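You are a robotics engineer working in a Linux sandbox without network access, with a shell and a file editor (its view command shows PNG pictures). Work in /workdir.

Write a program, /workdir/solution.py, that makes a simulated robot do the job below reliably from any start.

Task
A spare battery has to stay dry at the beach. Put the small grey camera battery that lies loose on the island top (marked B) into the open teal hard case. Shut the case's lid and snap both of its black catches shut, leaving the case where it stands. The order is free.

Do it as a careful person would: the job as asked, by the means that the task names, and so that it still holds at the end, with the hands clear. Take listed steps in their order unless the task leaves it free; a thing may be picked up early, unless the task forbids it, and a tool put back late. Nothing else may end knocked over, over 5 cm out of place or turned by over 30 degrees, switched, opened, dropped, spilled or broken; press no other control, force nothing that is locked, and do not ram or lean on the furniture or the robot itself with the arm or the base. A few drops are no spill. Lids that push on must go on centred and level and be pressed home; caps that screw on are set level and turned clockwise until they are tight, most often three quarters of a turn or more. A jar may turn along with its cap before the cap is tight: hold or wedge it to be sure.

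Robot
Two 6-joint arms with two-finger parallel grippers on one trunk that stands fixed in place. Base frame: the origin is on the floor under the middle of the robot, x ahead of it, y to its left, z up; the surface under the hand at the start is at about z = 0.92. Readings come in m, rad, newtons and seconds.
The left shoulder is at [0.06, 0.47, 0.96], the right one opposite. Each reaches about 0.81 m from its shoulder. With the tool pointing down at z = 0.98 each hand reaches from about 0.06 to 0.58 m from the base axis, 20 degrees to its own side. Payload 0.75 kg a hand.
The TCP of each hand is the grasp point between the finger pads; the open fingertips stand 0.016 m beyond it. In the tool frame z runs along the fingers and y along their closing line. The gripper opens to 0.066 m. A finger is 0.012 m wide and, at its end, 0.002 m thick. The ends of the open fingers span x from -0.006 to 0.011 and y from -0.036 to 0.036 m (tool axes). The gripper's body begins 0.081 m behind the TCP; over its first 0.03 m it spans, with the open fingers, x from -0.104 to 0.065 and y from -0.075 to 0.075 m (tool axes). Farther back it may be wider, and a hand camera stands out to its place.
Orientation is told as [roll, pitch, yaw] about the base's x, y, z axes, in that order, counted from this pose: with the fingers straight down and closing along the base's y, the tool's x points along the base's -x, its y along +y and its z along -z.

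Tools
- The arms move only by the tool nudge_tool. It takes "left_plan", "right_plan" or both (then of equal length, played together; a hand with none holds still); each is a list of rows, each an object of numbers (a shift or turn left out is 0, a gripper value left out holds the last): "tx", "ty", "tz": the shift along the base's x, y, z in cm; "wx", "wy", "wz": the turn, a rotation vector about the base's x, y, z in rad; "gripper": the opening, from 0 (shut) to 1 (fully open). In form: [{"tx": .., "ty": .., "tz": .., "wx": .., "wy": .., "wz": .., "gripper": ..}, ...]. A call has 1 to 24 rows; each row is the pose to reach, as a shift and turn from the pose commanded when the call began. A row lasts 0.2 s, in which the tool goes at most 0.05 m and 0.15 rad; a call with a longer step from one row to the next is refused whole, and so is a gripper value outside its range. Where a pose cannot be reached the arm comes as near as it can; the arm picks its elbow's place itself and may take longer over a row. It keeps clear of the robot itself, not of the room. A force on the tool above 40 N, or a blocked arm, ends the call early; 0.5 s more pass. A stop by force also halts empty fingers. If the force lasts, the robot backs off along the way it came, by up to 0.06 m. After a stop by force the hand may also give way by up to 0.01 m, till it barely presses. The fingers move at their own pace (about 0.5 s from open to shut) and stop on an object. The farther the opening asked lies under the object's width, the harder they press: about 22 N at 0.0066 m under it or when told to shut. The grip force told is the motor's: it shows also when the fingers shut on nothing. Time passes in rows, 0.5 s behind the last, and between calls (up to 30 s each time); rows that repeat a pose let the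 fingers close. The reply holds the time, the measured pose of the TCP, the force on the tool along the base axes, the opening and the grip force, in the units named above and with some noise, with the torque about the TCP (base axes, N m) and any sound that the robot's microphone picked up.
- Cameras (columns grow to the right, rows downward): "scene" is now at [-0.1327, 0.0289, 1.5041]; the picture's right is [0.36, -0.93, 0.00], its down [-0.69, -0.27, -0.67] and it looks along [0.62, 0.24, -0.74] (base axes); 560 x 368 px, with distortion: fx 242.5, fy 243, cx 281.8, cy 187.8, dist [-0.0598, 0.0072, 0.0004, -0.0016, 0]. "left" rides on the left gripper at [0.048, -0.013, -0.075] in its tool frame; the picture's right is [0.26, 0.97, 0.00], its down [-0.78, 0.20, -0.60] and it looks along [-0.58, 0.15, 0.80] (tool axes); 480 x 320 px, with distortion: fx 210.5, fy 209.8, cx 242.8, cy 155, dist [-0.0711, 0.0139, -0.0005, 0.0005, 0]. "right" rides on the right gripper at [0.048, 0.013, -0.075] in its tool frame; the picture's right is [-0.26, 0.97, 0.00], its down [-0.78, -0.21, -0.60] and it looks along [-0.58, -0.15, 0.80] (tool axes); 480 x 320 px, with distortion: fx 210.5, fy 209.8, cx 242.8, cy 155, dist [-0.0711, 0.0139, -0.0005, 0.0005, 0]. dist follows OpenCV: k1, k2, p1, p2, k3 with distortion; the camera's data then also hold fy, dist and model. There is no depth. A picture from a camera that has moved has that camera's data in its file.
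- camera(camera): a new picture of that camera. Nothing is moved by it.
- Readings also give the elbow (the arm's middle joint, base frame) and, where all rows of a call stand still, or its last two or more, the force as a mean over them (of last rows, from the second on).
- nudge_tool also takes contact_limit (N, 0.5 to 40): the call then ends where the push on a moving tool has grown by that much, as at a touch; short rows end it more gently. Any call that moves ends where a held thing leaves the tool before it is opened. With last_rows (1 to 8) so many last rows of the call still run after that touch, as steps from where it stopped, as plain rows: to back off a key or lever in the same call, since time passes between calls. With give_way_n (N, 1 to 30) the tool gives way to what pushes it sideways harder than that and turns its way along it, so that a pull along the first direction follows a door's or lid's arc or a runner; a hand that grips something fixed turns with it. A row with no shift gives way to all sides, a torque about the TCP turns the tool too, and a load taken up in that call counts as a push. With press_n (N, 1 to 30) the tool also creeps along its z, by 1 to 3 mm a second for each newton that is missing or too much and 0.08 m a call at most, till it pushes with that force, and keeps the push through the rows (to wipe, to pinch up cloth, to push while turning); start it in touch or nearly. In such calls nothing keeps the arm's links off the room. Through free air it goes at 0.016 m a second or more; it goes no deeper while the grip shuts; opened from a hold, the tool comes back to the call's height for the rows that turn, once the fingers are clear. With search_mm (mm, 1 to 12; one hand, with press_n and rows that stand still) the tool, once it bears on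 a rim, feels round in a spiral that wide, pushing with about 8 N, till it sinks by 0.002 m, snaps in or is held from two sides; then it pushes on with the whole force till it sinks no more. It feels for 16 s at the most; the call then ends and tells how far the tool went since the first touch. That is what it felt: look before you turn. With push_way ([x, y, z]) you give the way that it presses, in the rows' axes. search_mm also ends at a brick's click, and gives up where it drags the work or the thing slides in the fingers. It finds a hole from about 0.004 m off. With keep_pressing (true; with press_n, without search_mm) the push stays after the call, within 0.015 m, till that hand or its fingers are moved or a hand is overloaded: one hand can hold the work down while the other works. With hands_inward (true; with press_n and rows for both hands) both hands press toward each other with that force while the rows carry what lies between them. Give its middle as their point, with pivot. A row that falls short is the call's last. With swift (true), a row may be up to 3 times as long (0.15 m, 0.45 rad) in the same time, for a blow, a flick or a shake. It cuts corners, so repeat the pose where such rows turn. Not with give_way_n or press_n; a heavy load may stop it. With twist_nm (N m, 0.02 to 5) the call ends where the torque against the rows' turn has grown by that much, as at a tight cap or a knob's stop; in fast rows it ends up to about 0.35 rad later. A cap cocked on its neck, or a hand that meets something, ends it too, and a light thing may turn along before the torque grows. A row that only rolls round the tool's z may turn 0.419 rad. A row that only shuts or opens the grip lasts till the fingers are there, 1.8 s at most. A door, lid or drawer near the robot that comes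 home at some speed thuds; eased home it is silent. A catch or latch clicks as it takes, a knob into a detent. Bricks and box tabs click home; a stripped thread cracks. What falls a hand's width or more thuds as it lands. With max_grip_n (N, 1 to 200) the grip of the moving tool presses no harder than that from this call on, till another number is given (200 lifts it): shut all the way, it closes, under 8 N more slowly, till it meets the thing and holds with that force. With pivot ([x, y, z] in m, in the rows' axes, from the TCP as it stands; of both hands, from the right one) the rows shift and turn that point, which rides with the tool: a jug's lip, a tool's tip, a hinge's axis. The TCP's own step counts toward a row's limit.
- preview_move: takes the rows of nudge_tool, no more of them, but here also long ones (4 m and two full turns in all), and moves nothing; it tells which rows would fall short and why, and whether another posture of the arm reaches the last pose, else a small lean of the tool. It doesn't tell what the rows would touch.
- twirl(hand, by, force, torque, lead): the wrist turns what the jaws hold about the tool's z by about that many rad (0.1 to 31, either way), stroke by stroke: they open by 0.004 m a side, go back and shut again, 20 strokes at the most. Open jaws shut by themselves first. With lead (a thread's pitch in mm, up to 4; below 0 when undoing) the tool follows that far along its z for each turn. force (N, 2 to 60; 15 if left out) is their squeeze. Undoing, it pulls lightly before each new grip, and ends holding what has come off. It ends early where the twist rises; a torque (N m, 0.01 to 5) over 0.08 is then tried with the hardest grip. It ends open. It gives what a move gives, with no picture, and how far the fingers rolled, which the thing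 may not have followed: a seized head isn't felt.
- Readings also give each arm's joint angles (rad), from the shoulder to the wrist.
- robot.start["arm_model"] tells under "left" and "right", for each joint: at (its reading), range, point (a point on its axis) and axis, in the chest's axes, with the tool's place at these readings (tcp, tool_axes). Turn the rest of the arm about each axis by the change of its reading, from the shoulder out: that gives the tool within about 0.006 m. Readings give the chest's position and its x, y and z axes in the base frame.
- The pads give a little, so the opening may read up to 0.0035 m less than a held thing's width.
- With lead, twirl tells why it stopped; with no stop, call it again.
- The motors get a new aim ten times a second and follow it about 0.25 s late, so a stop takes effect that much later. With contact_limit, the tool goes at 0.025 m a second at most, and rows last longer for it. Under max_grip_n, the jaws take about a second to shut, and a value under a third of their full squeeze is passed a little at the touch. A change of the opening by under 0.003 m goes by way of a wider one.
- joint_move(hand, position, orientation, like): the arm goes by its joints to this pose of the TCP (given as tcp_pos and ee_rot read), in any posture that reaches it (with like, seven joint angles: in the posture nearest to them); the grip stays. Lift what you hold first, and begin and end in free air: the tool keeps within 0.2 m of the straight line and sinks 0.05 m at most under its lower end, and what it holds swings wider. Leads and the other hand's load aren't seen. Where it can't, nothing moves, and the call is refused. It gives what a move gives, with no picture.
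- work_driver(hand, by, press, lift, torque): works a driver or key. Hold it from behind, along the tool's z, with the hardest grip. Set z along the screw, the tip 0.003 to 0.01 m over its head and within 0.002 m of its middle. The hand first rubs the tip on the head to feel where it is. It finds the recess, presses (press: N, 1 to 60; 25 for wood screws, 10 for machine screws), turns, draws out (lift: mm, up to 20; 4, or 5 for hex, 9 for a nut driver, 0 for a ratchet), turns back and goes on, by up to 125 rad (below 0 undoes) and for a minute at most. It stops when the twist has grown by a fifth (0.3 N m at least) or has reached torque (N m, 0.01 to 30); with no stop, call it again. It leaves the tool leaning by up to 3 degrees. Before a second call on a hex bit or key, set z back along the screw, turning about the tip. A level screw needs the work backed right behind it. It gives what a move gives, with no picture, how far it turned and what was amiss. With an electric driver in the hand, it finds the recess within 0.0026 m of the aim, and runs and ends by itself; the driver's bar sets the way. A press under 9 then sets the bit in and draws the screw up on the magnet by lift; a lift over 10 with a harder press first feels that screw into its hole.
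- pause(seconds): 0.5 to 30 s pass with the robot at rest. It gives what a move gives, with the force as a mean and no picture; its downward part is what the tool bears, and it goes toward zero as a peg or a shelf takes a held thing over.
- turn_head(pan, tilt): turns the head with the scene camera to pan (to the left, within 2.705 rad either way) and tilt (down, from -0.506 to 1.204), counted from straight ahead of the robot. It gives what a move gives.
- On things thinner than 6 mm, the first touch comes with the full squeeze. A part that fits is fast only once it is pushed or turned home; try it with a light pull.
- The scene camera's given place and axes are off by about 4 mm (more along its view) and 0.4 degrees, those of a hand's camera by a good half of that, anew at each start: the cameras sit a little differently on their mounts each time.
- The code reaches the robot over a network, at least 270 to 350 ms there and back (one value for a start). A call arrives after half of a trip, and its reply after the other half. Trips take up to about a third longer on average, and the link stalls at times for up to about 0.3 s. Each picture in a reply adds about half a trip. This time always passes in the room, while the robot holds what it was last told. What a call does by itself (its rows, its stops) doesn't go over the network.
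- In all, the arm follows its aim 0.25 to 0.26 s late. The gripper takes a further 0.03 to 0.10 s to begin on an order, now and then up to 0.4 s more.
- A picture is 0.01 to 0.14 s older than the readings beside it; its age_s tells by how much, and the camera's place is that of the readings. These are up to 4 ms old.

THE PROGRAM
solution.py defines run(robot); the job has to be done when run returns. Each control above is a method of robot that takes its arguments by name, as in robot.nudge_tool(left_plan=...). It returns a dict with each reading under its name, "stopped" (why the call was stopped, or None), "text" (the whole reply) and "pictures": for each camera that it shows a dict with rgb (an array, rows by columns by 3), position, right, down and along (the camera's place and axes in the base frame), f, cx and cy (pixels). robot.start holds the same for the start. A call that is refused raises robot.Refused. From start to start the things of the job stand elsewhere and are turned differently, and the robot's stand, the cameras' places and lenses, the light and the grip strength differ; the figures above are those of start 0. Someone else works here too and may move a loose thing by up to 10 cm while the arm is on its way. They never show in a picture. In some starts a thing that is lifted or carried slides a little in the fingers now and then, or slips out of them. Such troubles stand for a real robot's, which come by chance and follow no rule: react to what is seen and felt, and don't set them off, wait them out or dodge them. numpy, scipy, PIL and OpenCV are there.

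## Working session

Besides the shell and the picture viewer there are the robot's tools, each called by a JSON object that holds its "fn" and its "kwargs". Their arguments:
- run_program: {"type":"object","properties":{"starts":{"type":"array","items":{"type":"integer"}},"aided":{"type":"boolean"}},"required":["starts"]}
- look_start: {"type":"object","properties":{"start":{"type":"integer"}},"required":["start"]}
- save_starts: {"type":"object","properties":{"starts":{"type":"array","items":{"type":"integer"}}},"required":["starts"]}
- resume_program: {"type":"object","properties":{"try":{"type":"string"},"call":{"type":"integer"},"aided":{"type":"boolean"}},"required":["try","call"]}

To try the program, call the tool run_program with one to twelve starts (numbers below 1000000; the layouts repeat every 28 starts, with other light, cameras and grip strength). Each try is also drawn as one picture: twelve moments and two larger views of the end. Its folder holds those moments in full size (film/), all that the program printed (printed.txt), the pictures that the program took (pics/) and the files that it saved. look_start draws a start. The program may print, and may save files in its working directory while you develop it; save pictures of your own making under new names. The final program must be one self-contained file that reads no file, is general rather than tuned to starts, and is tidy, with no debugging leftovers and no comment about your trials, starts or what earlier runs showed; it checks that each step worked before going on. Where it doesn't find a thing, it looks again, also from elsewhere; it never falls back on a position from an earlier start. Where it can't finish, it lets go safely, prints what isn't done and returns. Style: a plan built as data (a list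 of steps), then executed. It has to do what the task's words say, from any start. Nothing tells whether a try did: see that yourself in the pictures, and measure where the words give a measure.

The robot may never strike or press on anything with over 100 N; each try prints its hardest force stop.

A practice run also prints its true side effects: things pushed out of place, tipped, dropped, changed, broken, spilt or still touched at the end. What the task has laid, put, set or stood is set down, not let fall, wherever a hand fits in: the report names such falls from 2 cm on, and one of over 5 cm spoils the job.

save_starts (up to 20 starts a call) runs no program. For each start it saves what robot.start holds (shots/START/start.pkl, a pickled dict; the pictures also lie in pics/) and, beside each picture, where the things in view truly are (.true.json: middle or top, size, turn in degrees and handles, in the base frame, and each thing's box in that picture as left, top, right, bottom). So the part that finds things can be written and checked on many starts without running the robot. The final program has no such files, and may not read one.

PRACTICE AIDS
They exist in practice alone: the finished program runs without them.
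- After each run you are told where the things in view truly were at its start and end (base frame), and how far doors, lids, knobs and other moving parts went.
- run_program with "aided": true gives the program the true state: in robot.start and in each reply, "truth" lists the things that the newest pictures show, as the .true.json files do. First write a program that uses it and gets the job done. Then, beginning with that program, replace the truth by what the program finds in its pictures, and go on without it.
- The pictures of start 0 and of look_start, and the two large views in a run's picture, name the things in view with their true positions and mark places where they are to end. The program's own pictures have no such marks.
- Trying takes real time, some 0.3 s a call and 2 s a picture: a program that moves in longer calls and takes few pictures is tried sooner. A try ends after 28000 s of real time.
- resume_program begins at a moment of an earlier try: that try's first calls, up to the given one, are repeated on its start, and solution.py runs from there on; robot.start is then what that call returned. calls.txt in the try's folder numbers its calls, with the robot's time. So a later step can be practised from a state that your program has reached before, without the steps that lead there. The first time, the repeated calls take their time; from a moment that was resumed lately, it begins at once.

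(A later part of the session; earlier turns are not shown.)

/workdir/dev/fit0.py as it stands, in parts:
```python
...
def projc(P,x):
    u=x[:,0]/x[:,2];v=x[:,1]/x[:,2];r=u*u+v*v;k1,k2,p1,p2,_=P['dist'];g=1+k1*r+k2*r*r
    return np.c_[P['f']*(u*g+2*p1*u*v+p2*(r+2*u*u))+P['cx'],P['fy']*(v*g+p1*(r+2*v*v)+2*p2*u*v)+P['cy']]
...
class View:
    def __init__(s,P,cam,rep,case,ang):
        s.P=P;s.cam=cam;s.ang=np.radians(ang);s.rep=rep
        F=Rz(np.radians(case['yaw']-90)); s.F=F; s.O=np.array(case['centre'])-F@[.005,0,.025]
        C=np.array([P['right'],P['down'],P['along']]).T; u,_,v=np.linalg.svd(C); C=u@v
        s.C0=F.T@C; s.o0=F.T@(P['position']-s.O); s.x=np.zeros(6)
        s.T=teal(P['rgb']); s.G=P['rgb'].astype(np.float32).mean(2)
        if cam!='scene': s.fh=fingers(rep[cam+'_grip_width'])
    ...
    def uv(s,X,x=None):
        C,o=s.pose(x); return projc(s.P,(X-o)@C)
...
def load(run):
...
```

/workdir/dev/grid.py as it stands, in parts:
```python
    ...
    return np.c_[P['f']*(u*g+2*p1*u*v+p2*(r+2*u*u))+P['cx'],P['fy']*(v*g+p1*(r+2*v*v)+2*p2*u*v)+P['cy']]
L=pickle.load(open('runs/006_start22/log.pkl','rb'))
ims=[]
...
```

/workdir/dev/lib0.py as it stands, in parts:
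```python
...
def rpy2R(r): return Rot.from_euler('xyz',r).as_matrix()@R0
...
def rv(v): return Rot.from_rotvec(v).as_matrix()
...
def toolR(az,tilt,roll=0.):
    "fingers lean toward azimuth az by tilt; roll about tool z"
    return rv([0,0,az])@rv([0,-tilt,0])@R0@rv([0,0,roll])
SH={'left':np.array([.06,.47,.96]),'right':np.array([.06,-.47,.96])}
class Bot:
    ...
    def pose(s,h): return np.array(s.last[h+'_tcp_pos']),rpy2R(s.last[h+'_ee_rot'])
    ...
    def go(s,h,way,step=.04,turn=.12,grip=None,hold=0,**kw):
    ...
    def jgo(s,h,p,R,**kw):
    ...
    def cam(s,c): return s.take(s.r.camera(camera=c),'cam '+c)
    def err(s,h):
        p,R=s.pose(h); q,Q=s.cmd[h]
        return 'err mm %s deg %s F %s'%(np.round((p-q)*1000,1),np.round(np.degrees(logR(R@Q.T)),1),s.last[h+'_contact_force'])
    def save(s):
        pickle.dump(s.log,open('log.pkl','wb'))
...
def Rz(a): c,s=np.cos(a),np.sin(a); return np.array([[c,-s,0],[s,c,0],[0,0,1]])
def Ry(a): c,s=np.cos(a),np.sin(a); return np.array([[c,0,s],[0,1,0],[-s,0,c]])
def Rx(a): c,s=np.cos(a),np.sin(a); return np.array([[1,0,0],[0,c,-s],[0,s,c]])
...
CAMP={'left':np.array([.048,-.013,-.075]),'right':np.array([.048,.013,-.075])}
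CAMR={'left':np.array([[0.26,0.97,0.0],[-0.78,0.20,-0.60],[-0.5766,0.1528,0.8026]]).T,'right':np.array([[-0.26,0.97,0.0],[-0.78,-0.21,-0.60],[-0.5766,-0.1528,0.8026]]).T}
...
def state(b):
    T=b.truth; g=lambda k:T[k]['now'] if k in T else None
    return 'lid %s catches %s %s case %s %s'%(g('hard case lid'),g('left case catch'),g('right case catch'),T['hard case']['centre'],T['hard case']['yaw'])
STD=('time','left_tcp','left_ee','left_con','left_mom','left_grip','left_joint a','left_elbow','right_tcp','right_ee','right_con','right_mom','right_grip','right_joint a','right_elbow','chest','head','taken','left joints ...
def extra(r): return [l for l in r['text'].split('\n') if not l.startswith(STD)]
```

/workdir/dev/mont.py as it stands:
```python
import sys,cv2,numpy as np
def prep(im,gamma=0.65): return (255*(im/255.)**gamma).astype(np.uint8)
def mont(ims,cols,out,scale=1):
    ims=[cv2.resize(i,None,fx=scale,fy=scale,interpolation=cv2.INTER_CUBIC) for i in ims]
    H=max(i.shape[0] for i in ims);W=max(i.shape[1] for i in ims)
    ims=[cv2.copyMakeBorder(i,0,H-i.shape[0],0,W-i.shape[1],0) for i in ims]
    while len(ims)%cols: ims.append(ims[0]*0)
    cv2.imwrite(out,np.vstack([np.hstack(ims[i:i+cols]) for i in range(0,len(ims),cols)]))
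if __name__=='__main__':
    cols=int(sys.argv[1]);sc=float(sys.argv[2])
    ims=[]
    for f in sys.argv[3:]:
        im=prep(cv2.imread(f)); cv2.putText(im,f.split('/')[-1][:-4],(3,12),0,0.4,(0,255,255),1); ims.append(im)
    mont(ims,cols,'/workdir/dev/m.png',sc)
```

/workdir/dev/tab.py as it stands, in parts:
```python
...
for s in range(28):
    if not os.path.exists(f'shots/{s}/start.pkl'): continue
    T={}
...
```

```bash
cd /workdir; python3 - <<'E'
exec(open('dev/lib0.py').read())
L=pickle.load(open('runs/007_start22/log.pkl','rb'))
for i,(w,r) in enumerate(L):
    if 'left_tcp_pos' in r: print(i,r['time'],r['left_tcp_pos'],r['left_joint angles'],r['left_contact_force'],r['stopped'],[e for e in extra(r) if 'so far' not in e])
E
python3 dev/mont.py 3 1.2 runs/007_start22/pics/00[5-9]_scene.png runs/007_start22/pics/01[0-2]_scene.png runs/007_start22/pics/03*_left.png
```

```text
0 0.0 [0.3033, 0.2894, 1.2187] [0.641, -0.037, 0.0, 1.058, -0.002, 2.129, 0.639] [-0.4, -0.1, -1.1] None []
1 2.7 [0.3328, 0.2683, 1.2162] [0.536, -0.258, 0.0, 1.389, 0.169, 1.562, -0.298] [12.0, -8.1, 14.1] None []
2 5.4 [0.5312, 0.0491, 1.1262] [0.686, 0.597, 0.0, 0.632, 0.147, 1.196, -0.192] [-21.2, 17.4, -13.1] None []
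3 7.2 [0.5341, 0.0457, 1.1137] [0.689, 0.489, 0.0, 0.915, 0.168, 0.915, -0.25] [-2.0, 1.3, -1.5] stopped in row 2 (left hand): the force on the tool passed its limit at 40 N (the readings are from after the stop); the commanded pose is now the measured one ['stopped in row 2 (left hand): the force on the tool passed its limit at 40 N (the readings are from after the stop); the commanded pose is now the measured one']
4 8.8 [0.5223, 0.0615, 1.1157] [0.684, 0.463, 0.0, 0.911, 0.14, 1.025, -0.229] [5.7, -3.5, 14.0] None []
6 10.8 [0.5069, 0.0798, 1.0957] [0.679, 0.435, 0.0, 0.972, 0.129, 1.11, -0.22] [17.4, -14.7, 12.8] None []
8 13.1 [0.4903, 0.1031, 1.0842] [0.667, 0.38, 0.0, 1.059, 0.12, 1.169, -0.218] [3.0, -3.3, -4.0] None []
10 15.3 [0.4758, 0.1241, 1.0813] [0.654, 0.319, 0.0, 1.147, 0.115, 1.201, -0.232] [18.3, -14.7, 7.1] None []
12 17.4 [0.4614, 0.1453, 1.0694] [0.642, 0.265, 0.0, 1.25, 0.106, 1.213, -0.243] [18.1, -14.3, 6.9] None []
14 19.4 [0.4485, 0.1626, 1.0504] [0.632, 0.23, 0.0, 1.344, 0.099, 1.216, -0.253] [17.3, -13.9, 6.2] None []
16 21.2 [0.4424, 0.1714, 1.0357] [0.63, 0.223, 0.0, 1.393, 0.084, 1.218, -0.255] [17.5, -13.0, 4.9] None []
18 23.2 [0.4361, 0.1783, 1.0206] [0.63, 0.22, 0.0, 1.44, 0.075, 1.211, -0.255] [7.2, -6.7, -0.3] None []
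20 24.9 [0.435, 0.1803, 1.0177] [0.63, 0.22, 0.0, 1.45, 0.07, 1.211, -0.255] [10.5, -8.5, 5.6] None []
22 26.6 [0.4341, 0.1812, 1.0149] [0.63, 0.22, 0.0, 1.459, 0.07, 1.208, -0.255] [5.4, -4.6, 2.8] None []
24 28.3 [0.4339, 0.1827, 1.0133] [0.63, 0.22, 0.0, 1.463, 0.065, 1.208, -0.255] [-0.3, 0.4, 1.4] None []
26 30.0 [0.4331, 0.1832, 1.0105] [0.63, 0.22, 0.0, 1.471, 0.065, 1.203, -0.255] [6.2, -3.8, 6.9] None []
28 31.7 [0.4335, 0.1833, 1.0076] [0.63, 0.22, 0.0, 1.482, 0.065, 1.19, -0.255] [4.4, -2.9, 6.7] None []
30 33.4 [0.433, 0.1834, 1.0042] [0.63, 0.22, 0.0, 1.494, 0.065, 1.176, -0.255] [4.4, -3.9, 7.1] None []
32 35.3 [0.4319, 0.1838, 1.0489] [0.63, 0.222, 0.0, 1.337, 0.061, 1.356, -0.246] [-4.7, 4.3, -8.9] None []
34 37.4 [0.3988, 0.2178, 1.1123] [0.602, 0.033, 0.0, 1.384, 0.079, 1.44, -0.265] [14.9, -11.0, 8.3] None []
36 39.6 [0.3676, 0.2611, 1.0489] [0.452, -0.332, 0.0, 2.105, 0.394, 0.764, -0.623] [10.6, -7.4, 4.6] None []
```

View /workdir/dev/m.png

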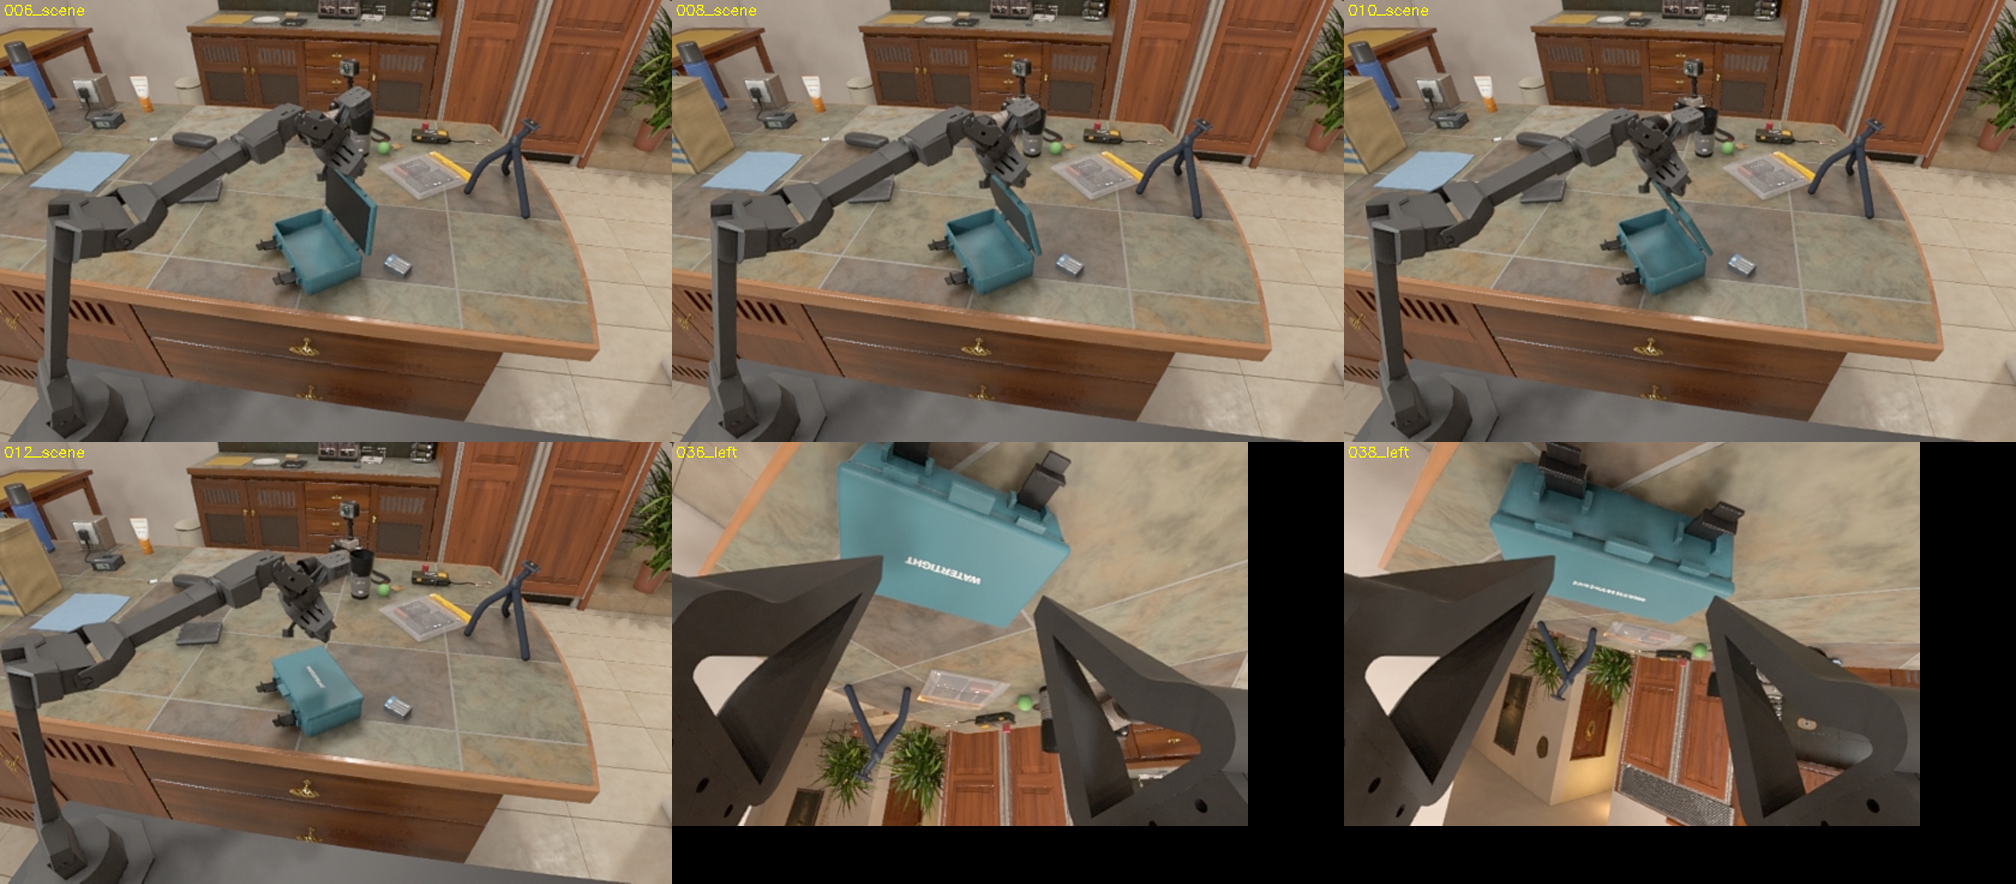

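```bash
cd /workdir
cat >> dev/lib0.py <<'E'
def settle(b,h,p,R,n=2,tol=.0015,**kw):
    for i in range(n):
        q,Q=b.pose(h); c,Cm=b.cmd[h]
        if np.linalg.norm(q-p)<tol: break
        r=b.go(h,[(c+p-q,R@Q.T@Cm)],**kw)
        if extra(r): print('   ',extra(r))
E
cat > dev/e4.py <<'E'
def run(robot):
    b=Bot(robot)
    try:
        F=Rz(np.radians(126)); C=np.array([0.457,0.146,0.92])-F@[.005,0,0]; h='left'; a=np.radians(-54)
        R=toolR(a,.7); off=np.array([0,.0035,-.001])
        def tip(X): return C+F@(np.array(X)-off)-R[:,2]*.016
        def at(): return F.T@(b.pose(h)[0]+b.pose(h)[1][:,2]*.016-C)+off
        y=.055
        b.jgo(h,tip([.14,y,.06]),R,grip=0); b.go(h,[(tip([.135,y,.022]),R)]); settle(b,h,tip([.135,y,.018]),R)
        for x,z in [(.12,.018),(.112,.02),(.11,.03),(.106,.04),(.1,.05),(.094,.056),(.088,.06),(.084,.06),(.081,.06),(.078,.06),(.075,.06),(.072,.06)]:
            settle(b,h,tip([x,y,z]),R,step=.008); b.cam('scene'); print((x,z),at(),b.err(h),state(b))
        b.cam(h)
        b.go(h,[(tip([.12,y,.07]),R)]); b.cam(h); print(state(b))
    finally: b.save()
E
cat dev/lib0.py dev/e4.py > solution.py; tail -3 runs/007_start22/calls.txt
```

```text
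35 37.8 s camera
36 39.6 s nudge_tool
37 40.1 s camera
```

{"fn": "resume_program", "kwargs": {"try": "runs/007_start22", "call": 36, "aided": true}}

```text
start 22: the program ran to its end; ended at 77 s after 38 calls; force stops 1, the hardest at 40 N; side effects: none; picture: runs/008_start22/film.png
truly, at the start (base frame, m): camera battery middle [0.448, -0.04, 0.929], turned -120.0 degrees; hard case middle [0.457, 0.146, 0.945], turned -144.0 degrees; hard case lid middle [0.511, 0.071, 1.037], turned to 100.4 degrees (shut 0.0, open 120.0); left case catch middle [0.451, 0.249, 0.948], turned to 80.0 degrees (shut 0.0, open 80.0); right case catch middle [0.361, 0.185, 0.948], turned to 80.0 degrees (shut 0.0, open 80.0)
truly, at the end (base frame, m): camera battery middle [0.448, -0.04, 0.929], turned -120.0 degrees; hard case middle [0.481, 0.131, 0.945], turned -138.0 degrees; hard case lid middle [0.483, 0.128, 0.977], turned to -0.0 degrees (shut 0.0, open 120.0); left case catch middle [0.463, 0.233, 0.948], turned to 80.0 degrees (shut 0.0, open 80.0); right case catch middle [0.385, 0.156, 0.962], turned to 37.5 degrees (shut 0.0, open 80.0); island top drawer middle [0.526, 0.147, 0.719], slid to 0.0 (shut 0.0, open 0.38); wallet middle [0.65, 0.504, 0.929], turned -76.0 degrees
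truly, parts that move: hard case lid turns from 0 (shut) to 120 (open) degrees: 100.4 at the start, -0 to 100.4 on the way, -0 at the end; left case catch turns from 0 (shut) to 80 (open) degrees: 80 at the start, 80 to 80 on the way, 80 at the end; right case catch turns from 0 (shut) to 80 (open) degrees: 80 at the start, 26.8 to 80 on the way, 37.5 at the end; tripod leg turns from -60 (shut) to 60 (open) degrees: 0 at the start, 0 to 0 on the way, 0 at the end; tripod leg turns from -60 (shut) to 60 (open) degrees: -0 at the start, -0 to -0 on the way, -0 at the end; island top drawer slides from 0 (shut) to 380 (open) mm: 0 at the start, 0 to 0 on the way, 0 at the end; tripod leg turns from -60 (shut) to 60 (open) degrees: -0 at the start, -0 to -0 on the way, -0 at the end; short lens zoom ring turns from 0 (shut) to 80 (open) degrees: 0 at the start, 0 to 0 on the way, 0 at the end
-0.4  0.3] F [-11.5, 10.4, -1.0] lid -0.0 catches 80.0 77.5 case [0.462, 0.143, 0.945] -144.0
    ['stops so far: 1, the hardest at 40 N']
    ['stops so far: 1, the hardest at 40 N']
(0.11, 0.03) [0.109  0.0548 0.0251] err mm [-5.7  5.5 -7.5] deg [0.4 0.7 0.5] F [3.2, -1.2, -8.3] lid -0.0 catches 80.0 70.1 case [0.464, 0.142, 0.945] -144.0
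    ['stops so far: 1, the hardest at 40 N']
(0.106, 0.04) [0.1059 0.0557 0.0394] err mm [-6.2  5.  -8.1] deg [0.4 0.7 0.4] F [1.2, -0.6, -10.3] lid -0.0 catches 80.0 55.4 case [0.464, 0.142, 0.945] -144.0
    ['stops so far: 1, the hardest at 40 N']
    ['stops so far: 1, the hardest at 40 N']
(0.1, 0.05) [0.0992 0.0551 0.0526] err mm [-4.4  5.1 -3.5] deg [0.1 0.  0.4] F [-1.0, 1.2, -7.2] lid -0.0 catches 80.0 38.2 case [0.464, 0.142, 0.945] -144.0
    ['stops so far: 1, the hardest at 40 N']
    ['stops so far: 1, the hardest at 40 N']
(0.094, 0.056) [0.0939 0.0562 0.0604] err mm [-6.6  4.6  4.1] deg [-1.  -1.2  0. ] F [-12.2, 7.2, -2.8] lid -0.0 catches 80.0 27.4 case [0.464, 0.142, 0.945] -144.0
    ['stops so far: 1, the hardest at 40 N']
    ['stops so far: 1, the hardest at 40 N']
(0.088, 0.06) [0.0865 0.0546 0.0616] err mm [-4.8  4.2  7.4] deg [-1.  -1.   0.1] F [-7.5, 7.0, 2.9] lid -0.0 catches 80.0 27.6 case [0.469, 0.139, 0.945] -143.0
    ['stops so far: 1, the hardest at 40 N']
    ['stops so far: 1, the hardest at 40 N']
(0.084, 0.06) [0.0834 0.0557 0.059 ] err mm [-6.   5.   4.9] deg [-0.8 -0.8  0.1] F [-8.5, 6.4, 2.3] lid -0.0 catches 80.0 33.0 case [0.473, 0.136, 0.945] -141.0
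    ['stops so far: 1, the hardest at 40 N']
(0.081, 0.06) [0.0816 0.0552 0.0599] err mm [-6.5  5.4  4.7] deg [-1.  -0.8  0.3] F [-10.9, 10.0, -3.0] lid -0.0 catches 80.0 31.7 case [0.474, 0.136, 0.945] -141.0
    ['stops so far: 1, the hardest at 40 N']
(0.078, 0.06) [0.0778 0.0541 0.0606] err mm [-5.7  5.7  5.3] deg [-0.8 -1.1  0.5] F [-11.5, 9.7, -1.8] lid -0.0 catches 80.0 30.8 case [0.476, 0.135, 0.945] -140.0
    ['stops so far: 1, the hardest at 40 N']
(0.075, 0.06) [0.0747 0.0551 0.0603] err mm [-5.7  5.4  5.7] deg [-0.5 -1.2  0.2] F [-12.8, 8.9, -1.0] lid -0.0 catches 80.0 31.9 case [0.478, 0.133, 0.945] -139.0
    ['stops so far: 1, the hardest at 40 N']
    ['stops so far: 1, the hardest at 40 N']
(0.072, 0.06) [0.0717 0.0553 0.0592] err mm [-7.2  5.5  4. ] deg [-0.4 -0.6  0.5] F [-11.0, 10.7, -0.3] lid -0.0 catches 80.0 34.7 case [0.481, 0.131, 0.945] -138.0
lid -0.0 catches 80.0 37.5 case [0.481, 0.131, 0.945] -138.0
```

```bash
cd /workdir
sed -i "s/'left_mean','right_mean')/'left_mean','right_mean','stops so far')/" dev/lib0.py
cat > dev/e5.py <<'E'
def run(robot):
    b=Bot(robot)
    try:
        F=Rz(np.radians(132)); C=np.array([0.481,0.131,0.92])-F@[.005,0,0]; h='left'; a=np.radians(-48)
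        R=toolR(a,.28,np.pi/2); off=np.array([0,.0035,-.001])
        ys=R[:,1]*np.sign(R[:,1]@F[:,0])
        def inner(X,w): return C+F@(np.array(X)-off)-R[:,2]*.016+ys*w/2
        def at(): return F.T@(b.pose(h)[0]+b.pose(h)[1][:,2]*.016-ys*b.last[h+'_grip_width']/2-C)+off
        y=.055
        b.go(h,[(b.cmd[h][0]+[0,0,.04],b.cmd[h][1])])
        b.jgo(h,inner([.048,y,.10],.066),R,grip=1); settle(b,h,inner([.048,y,.078],.066),R); b.cam(h); print(at(),b.err(h))
        c=b.cmd[h][0]
        r=b.go(h,[(c-[0,0,.04],R)],step=.004,contact_limit=8); print(at(),b.err(h),extra(r)); b.cam(h); print(state(b))
        for i in range(3):
            r=b.go(h,[(b.cmd[h][0]-[0,0,.005],b.cmd[h][1])],hold=1); print(at(),b.err(h),extra(r))
        w=.066
        for i in range(8):
            w-=.005
            r=b.go(h,[(b.cmd[h][0]-ys*.0025,b.cmd[h][1])],grip=w/.066); b.cam(h); print(round(w,3),r[h+'_grip_width'],r[h+'_grip_force'],at(),b.err(h),extra(r),state(b))
        b.go(h,[(b.cmd[h][0]+ys*.004,b.cmd[h][1])],grip=.7)
        b.go(h,[(b.cmd[h][0]+[0,0,.06],b.cmd[h][1])]); b.cam(h); print(state(b))
    finally: b.save()
E
cat dev/lib0.py dev/e5.py > solution.py; tail -2 runs/008_start22/calls.txt
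```

```text
73 76.1 s nudge_tool
74 76.5 s camera
```

{"fn": "resume_program", "kwargs": {"try": "runs/008_start22", "call": 73, "aided": true}}

```text
start 22: the program ran to its end; ended at 111 s after 29 calls; force stops 0; side effects: none; picture: runs/009_start22/film.png
truly, at the start (base frame, m): camera battery middle [0.448, -0.04, 0.929], turned -120.0 degrees; hard case middle [0.457, 0.146, 0.945], turned -144.0 degrees; hard case lid middle [0.511, 0.071, 1.037], turned to 100.4 degrees (shut 0.0, open 120.0); left case catch middle [0.451, 0.249, 0.948], turned to 80.0 degrees (shut 0.0, open 80.0); right case catch middle [0.361, 0.185, 0.948], turned to 80.0 degrees (shut 0.0, open 80.0)
truly, at the end (base frame, m): camera battery middle [0.448, -0.04, 0.929], turned -120.0 degrees; hard case middle [0.483, 0.127, 0.945], turned -139.0 degrees; hard case lid middle [0.486, 0.124, 0.977], turned to -0.0 degrees (shut 0.0, open 120.0); left case catch middle [0.467, 0.23, 0.948], turned to 80.0 degrees (shut 0.0, open 80.0); right case catch middle [0.396, 0.144, 0.969], turned to 0.0 degrees (shut 0.0, open 80.0); island top drawer middle [0.526, 0.147, 0.719], slid to 0.0 (shut 0.0, open 0.38)
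truly, parts that move: hard case lid turns from 0 (shut) to 120 (open) degrees: 100.4 at the start, -0 to 100.4 on the way, -0 at the end; left case catch turns from 0 (shut) to 80 (open) degrees: 80 at the start, 80 to 80 on the way, 80 at the end; right case catch turns from 0 (shut) to 80 (open) degrees: 80 at the start, -0 to 80 on the way, 0 at the end; island top drawer slides from 0 (shut) to 380 (open) mm: 0 at the start, 0 to 0 on the way, 0 at the end
[0.047  0.0546 0.0777] err mm [-1.2  1.9  8.8] deg [-0.9  0.8 -0.6] F [2.6, -1.6, 6.8]
STOPPED stopped in row 7 (left hand): the force on the tool changed by as much as was asked; the commanded pose now lies on the row's line, as far along as the tool got []
[0.0466 0.0553 0.061 ] err mm [0. 0. 0.] deg [0. 0. 0.] F [-4.3, 4.2, -3.3] ["stopped in row 7 (left hand): the force on the tool changed by as much as was asked; the commanded pose now lies on the row's line, as far along as the tool got"]
lid -0.0 catches 80.0 37.5 case [0.481, 0.13, 0.945] -138.0
[0.0481 0.0555 0.0613] err mm [-1.   1.   5.4] deg [ 0.2  0.6 -0.1] F [2.4, -3.4, 6.0] []
[0.0464 0.0554 0.0607] err mm [ 0.2 -0.2  9.8] deg [-0.2  0.1 -0.1] F [0.8, 0.6, 7.7] []
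[0.0452 0.055  0.0602] err mm [ 1.3 -0.9 14.3] deg [-0.5 -0.1 -0.1] F [5.6, -5.1, 16.8] []
0.061 0.0612 1.2 [0.0457 0.055  0.0604] err mm [ 0.6 -0.2 14.3] deg [-0.7 -0.7 -0.1] F [-3.0, 3.9, 5.4] [] lid -0.0 catches 80.0 37.5 case [0.482, 0.129, 0.945] -138.0
0.056 0.0568 1.2 [0.0463 0.0552 0.0606] err mm [-0.2  0.4 14.4] deg [-0.7 -0.8 -0.1] F [-9.9, 9.0, 3.6] [] lid -0.0 catches 80.0 37.6 case [0.482, 0.13, 0.945] -138.0
0.051 0.0512 1.0 [0.0476 0.0553 0.0608] err mm [-0.8  1.  14.7] deg [-0.5 -0.5 -0.2] F [-5.9, 4.4, 8.9] [] lid -0.0 catches 80.0 31.2 case [0.481, 0.13, 0.945] -139.0
0.046 0.0466 0.6 [0.048  0.0552 0.0607] err mm [-1.1  1.5 14.5] deg [-0.7 -0.5 -0.2] F [-12.1, 10.1, 3.5] [] lid -0.0 catches 80.0 24.6 case [0.481, 0.13, 0.945] -139.0
0.041 0.0417 0.0 [0.0482 0.0554 0.0609] err mm [-1.4  1.6 14.7] deg [-0.6 -0.4 -0.2] F [-12.1, 11.1, 4.0] [] lid -0.0 catches 80.0 16.7 case [0.48, 0.13, 0.945] -139.0
0.036 0.0353 0.1 [0.049  0.0552 0.0606] err mm [-1.4  1.8 14.7] deg [-0.7 -0.5 -0.2] F [-12.6, 12.9, 5.3] ['heard: click'] lid -0.0 catches 80.0 0.1 case [0.48, 0.13, 0.945] -139.0
0.031 0.0336 4.0 [0.0485 0.0552 0.061 ] err mm [-2.1  2.6 14.7] deg [-0.7 -0.3 -0.2] F [-14.1, 12.4, 5.5] [] lid -0.0 catches 80.0 -0.0 case [0.481, 0.13, 0.945] -139.0
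0.026 0.0328 12.7 [0.0471 0.0554 0.061 ] err mm [-2.6  2.9 14.1] deg [-0.4 -0.1 -0.2] F [-14.4, 13.4, 2.5] [] lid -0.0 catches 80.0 -0.0 case [0.482, 0.129, 0.945] -139.0
lid -0.0 catches 80.0 0.0 case [0.483, 0.127, 0.945] -139.0
```

```bash
cd /workdir
cat > dev/layouts.py <<'E'
import json,numpy as np
LAY={}
for s in range(28):
    if s==14: continue
    T={}
    for c in ['scene','left','right']:
        for t in json.load(open(f'/workdir/shots/{s}/pics/000_{c}.true.json'))['things']: T.setdefault(t['name'],t)
    c=T['hard case']; a=np.radians(c['yaw']-90); b=T['camera battery']
    LAY[s]=dict(case=np.array([c['centre'][0]-.005*np.cos(a),c['centre'][1]-.005*np.sin(a),a]),bat=np.array([*b['centre'][:2],np.radians(b['yaw'])]),T=T)
E
cat > /tmp/t.py <<'E'
exec(open('dev/lib0.py').read()); exec(open('dev/layouts.py').read())
def best(C,F,y,psi,gam,bmin):
    out=(9,)
    for h in SH:
      for b in (bmin,20,28):
        for ps in (-psi,0,psi):
          for g in np.linspace(-gam,gam,11):
            M=F@Rz(np.radians(ps))@Ry(np.radians(b))@Rx(np.radians(g)); z=-M[:,2]
            w=C+F@[.075,y,.058]-.216*z; D=np.linalg.norm(w-SH[h])
            if D<out[0]: out=(round(D,3),h[0],b,ps,g)
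    return out
for s,l in LAY.items():
    C=np.r_[l['case'][:2],.92];F=Rz(l['case'][2])
    d=lambda p,h: round(float(np.hypot(*(p[:2]-SH[h][:2]))),2)
    print(s,'front',round(np.degrees(l['case'][2])),'case L/R',d(C,'left'),d(C,'right'),'bat',d(l['bat'],'left'),d(l['bat'],'right'),[ [float(best(C,F,y,*k)[0]) for k in((0,35,14),(15,45,14),(30,50,12))] for y in(-.055,.055)])
E
python3 /tmp/t.py
```

```text
0 front 24 case L/R 0.54 0.85 bat 0.61 0.49 [[0.609, 0.547, 0.503], [0.553, 0.492, 0.443]]
1 front -159 case L/R 0.51 0.6 bat 0.75 0.48 [[0.362, 0.314, 0.308], [0.403, 0.372, 0.356]]
2 front -169 case L/R 0.48 0.74 bat 0.71 0.58 [[0.299, 0.271, 0.264], [0.378, 0.351, 0.339]]
3 front 16 case L/R 0.61 0.54 bat 0.79 0.44 [[0.604, 0.546, 0.492], [0.537, 0.478, 0.443]]
4 front -141 case L/R 0.51 0.86 bat 0.62 0.62 [[0.338, 0.306, 0.291], [0.434, 0.4, 0.387]]
5 front -215 case L/R 0.48 0.67 bat 0.74 0.7 [[0.361, 0.336, 0.3], [0.36, 0.327, 0.297]]
6 front -235 case L/R 0.61 0.63 bat 0.84 0.54 [[0.479, 0.449, 0.416], [0.477, 0.462, 0.428]]
7 front -245 case L/R 0.52 0.8 bat 0.67 0.72 [[0.395, 0.365, 0.351], [0.347, 0.314, 0.291]]
8 front 78 case L/R 0.56 0.64 bat 0.74 0.48 [[0.45, 0.423, 0.411], [0.363, 0.337, 0.327]]
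9 front -86 case L/R 0.6 0.63 bat 0.96 0.58 [[0.431, 0.402, 0.389], [0.503, 0.477, 0.47]]
10 front -153 case L/R 0.71 0.6 bat 0.91 0.48 [[0.461, 0.429, 0.4], [0.453, 0.424, 0.39]]
11 front 61 case L/R 0.5 0.69 bat 0.77 0.57 [[0.449, 0.402, 0.395], [0.351, 0.303, 0.297]]
12 front 24 case L/R 0.63 0.55 bat 0.96 0.52 [[0.63, 0.577, 0.534], [0.535, 0.48, 0.447]]
13 front -164 case L/R 0.57 0.74 bat 0.74 0.63 [[0.372, 0.347, 0.336], [0.46, 0.432, 0.421]]
15 front -230 case L/R 0.61 0.83 bat 0.84 0.52 [[0.474, 0.442, 0.418], [0.454, 0.422, 0.391]]
16 front -123 case L/R 0.49 0.88 bat 0.73 0.57 [[0.359, 0.306, 0.293], [0.457, 0.404, 0.392]]
17 front -91 case L/R 0.53 0.84 bat 0.71 0.58 [[0.5, 0.438, 0.397], [0.572, 0.512, 0.477]]
18 front -159 case L/R 0.54 0.65 bat 0.8 0.5 [[0.371, 0.333, 0.321], [0.451, 0.42, 0.4]]
19 front -156 case L/R 0.58 0.68 bat 0.97 0.64 [[0.405, 0.37, 0.357], [0.491, 0.459, 0.434]]
20 front 55 case L/R 0.54 0.81 bat 0.75 0.54 [[0.529, 0.475, 0.448], [0.434, 0.379, 0.348]]
21 front -199 case L/R 0.48 0.71 bat 0.71 0.68 [[0.328, 0.295, 0.264], [0.35, 0.318, 0.296]]
22 front -234 case L/R 0.52 0.73 bat 0.64 0.58 [[0.389, 0.356, 0.328], [0.385, 0.356, 0.321]]
23 front -208 case L/R 0.57 0.65 bat 0.72 0.5 [[0.42, 0.388, 0.356], [0.436, 0.404, 0.378]]
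24 front -73 case L/R 0.5 0.68 bat 0.8 0.48 [[0.477, 0.45, 0.442], [0.559, 0.535, 0.505]]
25 front -198 case L/R 0.61 0.81 bat 0.67 0.55 [[0.464, 0.436, 0.402], [0.471, 0.439, 0.409]]
26 front 11 case L/R 0.5 0.66 bat 0.72 0.58 [[0.558, 0.496, 0.457], [0.494, 0.432, 0.386]]
27 front -104 case L/R 0.65 0.61 bat 0.84 0.53 [[0.425, 0.393, 0.368], [0.468, 0.438, 0.42]]
```

```bash
cd /workdir
python3 - <<'E'
import cv2,sys,pickle
sys.path.insert(0,'dev'); from mont import *
for w,r in pickle.load(open('runs/007_start22/log.pkl','rb')):
    if w.startswith('cam') and r['text']!='taken': print(r['text'])
ims=[prep(cv2.imread(f),.5)[40:240,110:380] for f in ['runs/006_start22/pics/009_left.png','runs/006_start22/pics/033_left.png','runs/006_start22/pics/053_right.png','runs/006_start22/pics/055_right.png']]
ims[3]=prep(cv2.imread('runs/006_start22/pics/055_right.png'),.8)[0:200,110:380]
mont(ims,2,'dev/m.png',3)
E
```

```text
(no output)
```

View /workdir/dev/m.png

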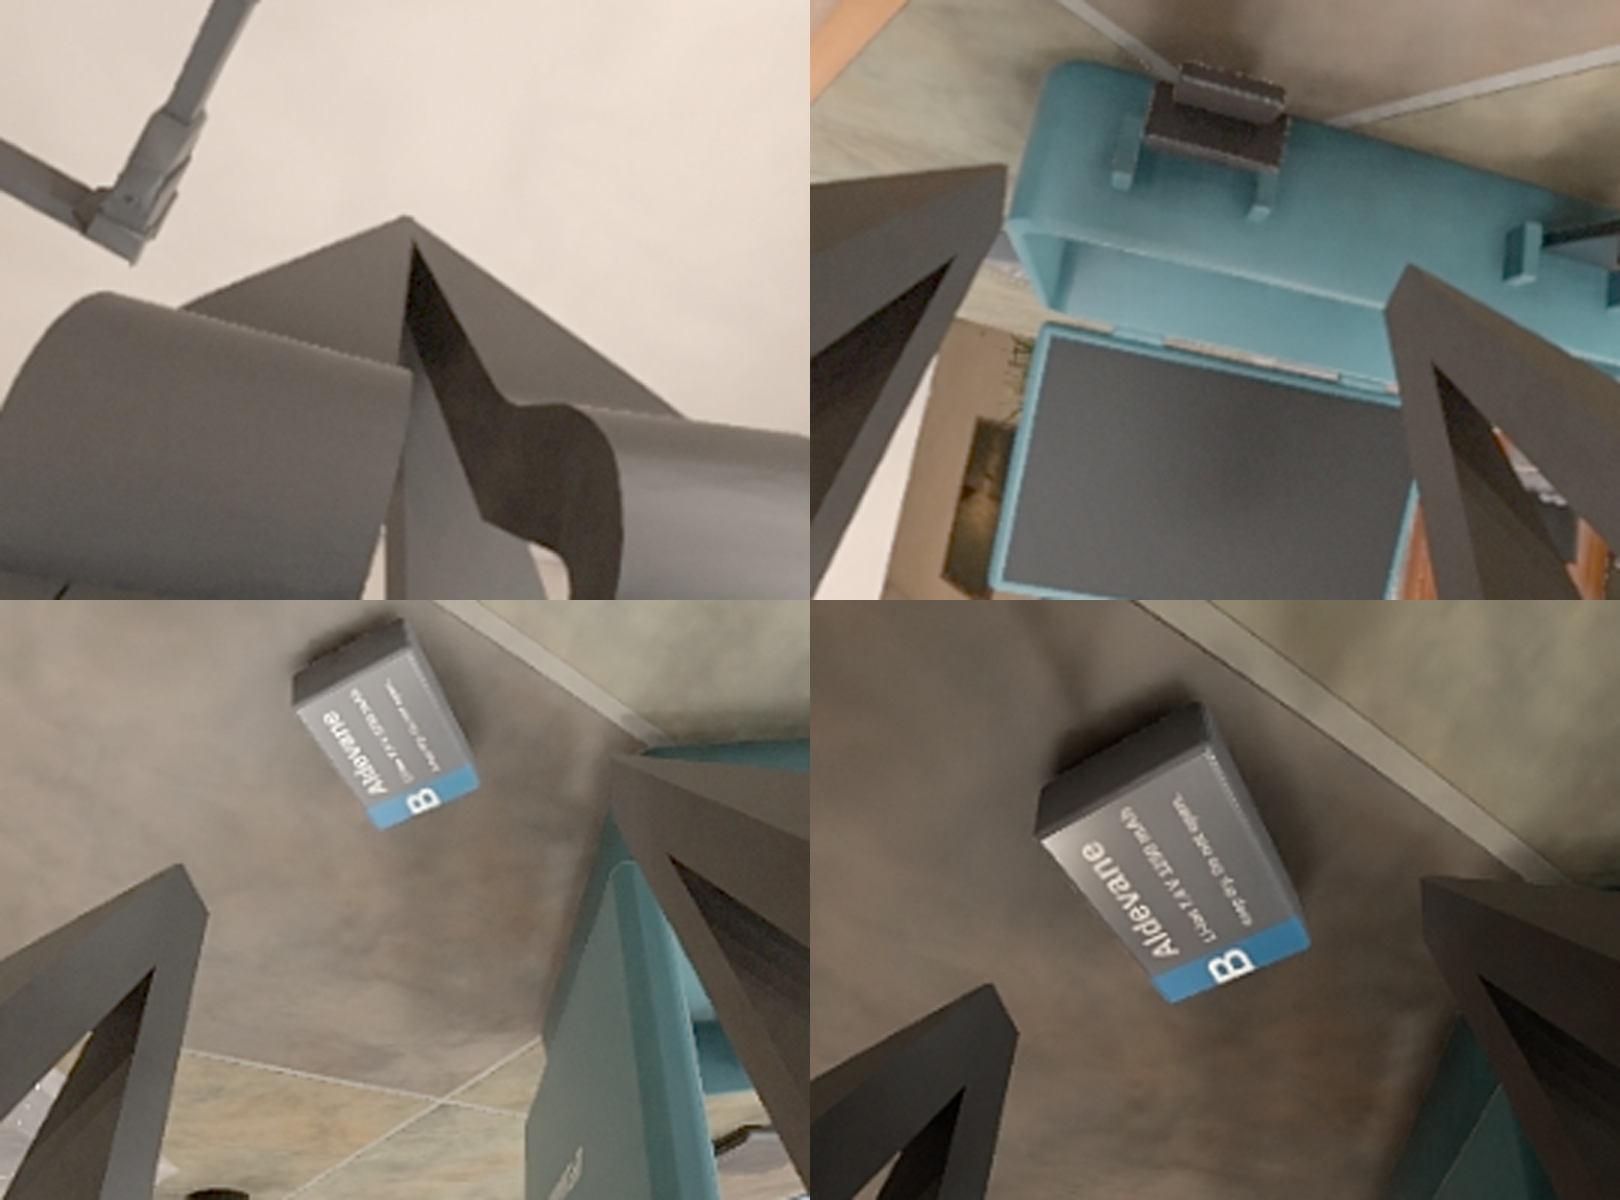

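```bash
cd /workdir; cat > dev/fingercal.py <<'E'
exec(open('/workdir/dev/fit0.py').read())
data=[]
for s in range(28):
    if s==14: continue
    d=pickle.load(open(f'shots/{s}/start.pkl','rb'))
    for h in SH: data.append((h,d['pictures'][h],.066))
acc={h:[] for h in SH}
for s in range(28):
    if s==14: continue
    d=pickle.load(open(f'shots/{s}/start.pkl','rb'))
    for h in SH:
        P=d['pictures'][h]; R=rpy2R(d[h+'_ee_rot']); acc[h].append(np.c_[R.T@np.array([P['right'],P['down'],P['along']]).T,R.T@(P['position']-d[h+'_tcp_pos'])])
for h in SH: print(h,np.mean(acc[h],0),np.std(acc[h],0)[:,3])
for h in SH:
    u,_,v=np.linalg.svd(np.mean(acc[h],0)[:,:3]); CAMR[h]=u@v
# lines: for each finger: inner/-x edge, tip edge, outer/+x edge
def lines(g,w):
    xa,xb,t,zt,xc,xd,T=g; out=[]
    for s in (1,-1):
        y=s*w/2
        out+=[([xa,y,zt],[xc,y,-.03],s),([xa,y,zt],[xb,y,zt],s),([xb,y+s*t,zt],[xd,y+s*T,-.03],s)]
    return out
ts=np.linspace(.1,.9,12)[:,None]
def pts(g,w): return np.vstack([np.array(a)*(1-ts)+np.array(b)*ts for a,b,s in lines(g,w)])
def uvs(h,P,X,x): return projc(P,(X-CAMP[h]-x[:3])@rv(x[3:])@CAMR[h])
g=np.array([-.005,.006,.002,.016,-.016,.022,.02]); xs=np.zeros((len(data),6))
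def match(k,rng):
    h,P,w=data[k]; uv=uvs(h,P,pts(g,w),xs[k]).reshape(6,-1,2); t=uv[:,-1]-uv[:,0]; t/=np.linalg.norm(t,axis=1)[:,None]; N=np.c_[-t[:,1],t[:,0]]
    for j in range(6):
        c=uvs(h,P,np.array([[0.002,(1 if j<3 else -1)*(w/2+.003),-.005]]),xs[k])[0]
        if (uv[j].mean(0)-c)@N[j]<0: N[j]*=-1
    N=np.repeat(N,len(ts),0); uv=uv.reshape(-1,2); o=np.arange(-rng-1,rng+1.01,.5); Q=uv[:,None]+o[None,:,None]*N[:,None]
    pr=map_coordinates(P['rgb'].astype(float).mean(2),[Q[...,1],Q[...,0]],order=1); gr=pr[:,4:]-pr[:,:-4]; kk=np.clip(gr.argmax(1),1,gr.shape[1]-2); r=np.arange(len(kk))
    off=o[kk+2]+.25*(gr[r,kk-1]-gr[r,kk+1])/np.minimum(gr[r,kk-1]-2*gr[r,kk]+gr[r,kk+1],-1e-6)
    return uv+np.clip(off,-rng,rng)[:,None]*N,N,(gr[r,kk]>10)*1.
from scipy.sparse import lil_matrix
for rng in (14,10,6,4,3,2):
    M=[match(k,rng) for k in range(len(data))]
    def f(z):
        X=pts(z[:7],.066); r=[]
        for k,(h,P,w) in enumerate(data):
            x=z[7+6*k:][:6]; q,N,ok=M[k]; r.append(np.r_[((uvs(h,P,X,x)-q)*N).sum(1)*ok,x[:3]/.002*.4,x[3:]/.002*.4])
        return np.concatenate(r)
    S=lil_matrix((78*len(data),7+6*len(data))); S[:,:7]=1
    for k in range(len(data)): S[78*k:78*k+78,7+6*k:13+6*k]=1
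    z=least_squares(f,np.r_[g,xs.ravel()],jac_sparsity=S,loss='soft_l1',f_scale=.5,x_scale=.001,max_nfev=25).x; g=z[:7]; xs=z[7:].reshape(-1,6)
    print(g*1000,np.median(np.abs(f(z))),xs[:,:3].std(0)*1000,xs[::2,:3].mean(0)*1000,xs[1::2,:3].mean(0)*1000)
print(xs[42:44]*1000)
ims=[]
for k in (0,5,22,43):
    h,P,w=data[k]; im=cv2.resize(prep(P['rgb'][:,:,::-1]),None,fx=2,fy=2)
    for p in uvs(h,P,pts(g,w),xs[k]): cv2.circle(im,tuple(np.round(p*2+.5).astype(int).tolist()),1,(0,0,255),-1)
    ims.append(im[120:480,150:850])
# label
L=pickle.load(open('runs/006_start22/log.pkl','rb')); P=L[-1][1]['pictures']['right']
c=(np.array([[1310,945],[1205,745],[1036,835],[1170,1003]])-[810,600]+.5)/3-.5+[110,0]
K=np.array([[P['f'],0,P['cx']],[0,P['fy'],P['cy']],[0,0,1]]); un=cv2.undistort(P['rgb'],K,P['dist']); cu=cv2.undistortPoints(c[:,None],K,P['dist'],P=K)[:,0]
Hm=cv2.getPerspectiveTransform(cu.astype(np.float32),np.float32([[50,350],[550,350],[550,10],[50,10]]))
im=cv2.warpPerspective(un,Hm,(700,360),flags=cv2.INTER_CUBIC)[:,:,::-1].copy()
im[::4,50::50]=(0,255,0); im[30::50,::4]=(0,255,0); ims.append(im)
mont(ims,2,'dev/m.png')
E
time python3 dev/fingercal.py
```

```text
left [[ 0.2559 -0.7759 -0.5766  0.0477]
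 [ 0.9667  0.2053  0.1527 -0.0126]
 [-0.0001 -0.5965  0.8026 -0.0761]] [0.0003 0.0003 0.0002]
right [[-0.256  -0.7758 -0.5766  0.0476]
 [ 0.9667 -0.2055 -0.1527  0.0127]
 [-0.     -0.5965  0.8026 -0.0754]] [0.0004 0.0003 0.0001]
[-0.2267  9.9708 -3.5534 18.8602 -9.3201 22.321   5.4714] 0.2390709670471518 [2.0587 2.5147 2.459 ] [0.2289 1.7155 2.1264] [-0.3735 -2.5831  3.5469]
[-0.8607 10.1822 -3.2072 16.0479 -8.7515 21.7444  8.7789] 0.13419407007501322 [1.745  3.1486 3.2166] [ 0.2945  2.5242 -1.4727] [-0.3532 -2.7094  0.0823]
[-0.8735 10.0105 -2.479  16.0503 -8.7886 21.4796  9.8858] 0.12976491543454668 [1.7331 3.1028 3.1737] [ 0.2916  2.477  -1.4384] [-0.3607 -2.7258  0.1776]
[-0.8648  9.9973 -2.3146 16.1142 -8.7699 21.5681  9.6385] 0.11891281881058871 [1.7281 3.1589 3.217 ] [ 0.3034  2.4986 -1.4077] [-0.3655 -2.8078  0.2888]
[-0.8502 10.0673 -2.5508 16.0495 -8.7501 21.57    9.5799] 0.11725654371010505 [1.7243 3.1656 3.2287] [ 0.3057  2.5096 -1.4803] [-0.3664 -2.8169  0.2475]
[-0.8497  9.9718 -2.1897 16.0215 -8.737  21.6313  9.3354] 0.11514310484870263 [1.7199 3.152  3.234 ] [ 0.3102  2.5345 -1.5056] [-0.3639 -2.8122  0.2235]
[[  1.6676   2.7284  -1.827   18.1411   2.7118  -0.4359]
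 [ -1.3594  -2.4834   3.8481 -18.2607   0.0981  -0.226 ]]
real	0m8.159s
user	0m8.023s
sys	0m0.211s
```

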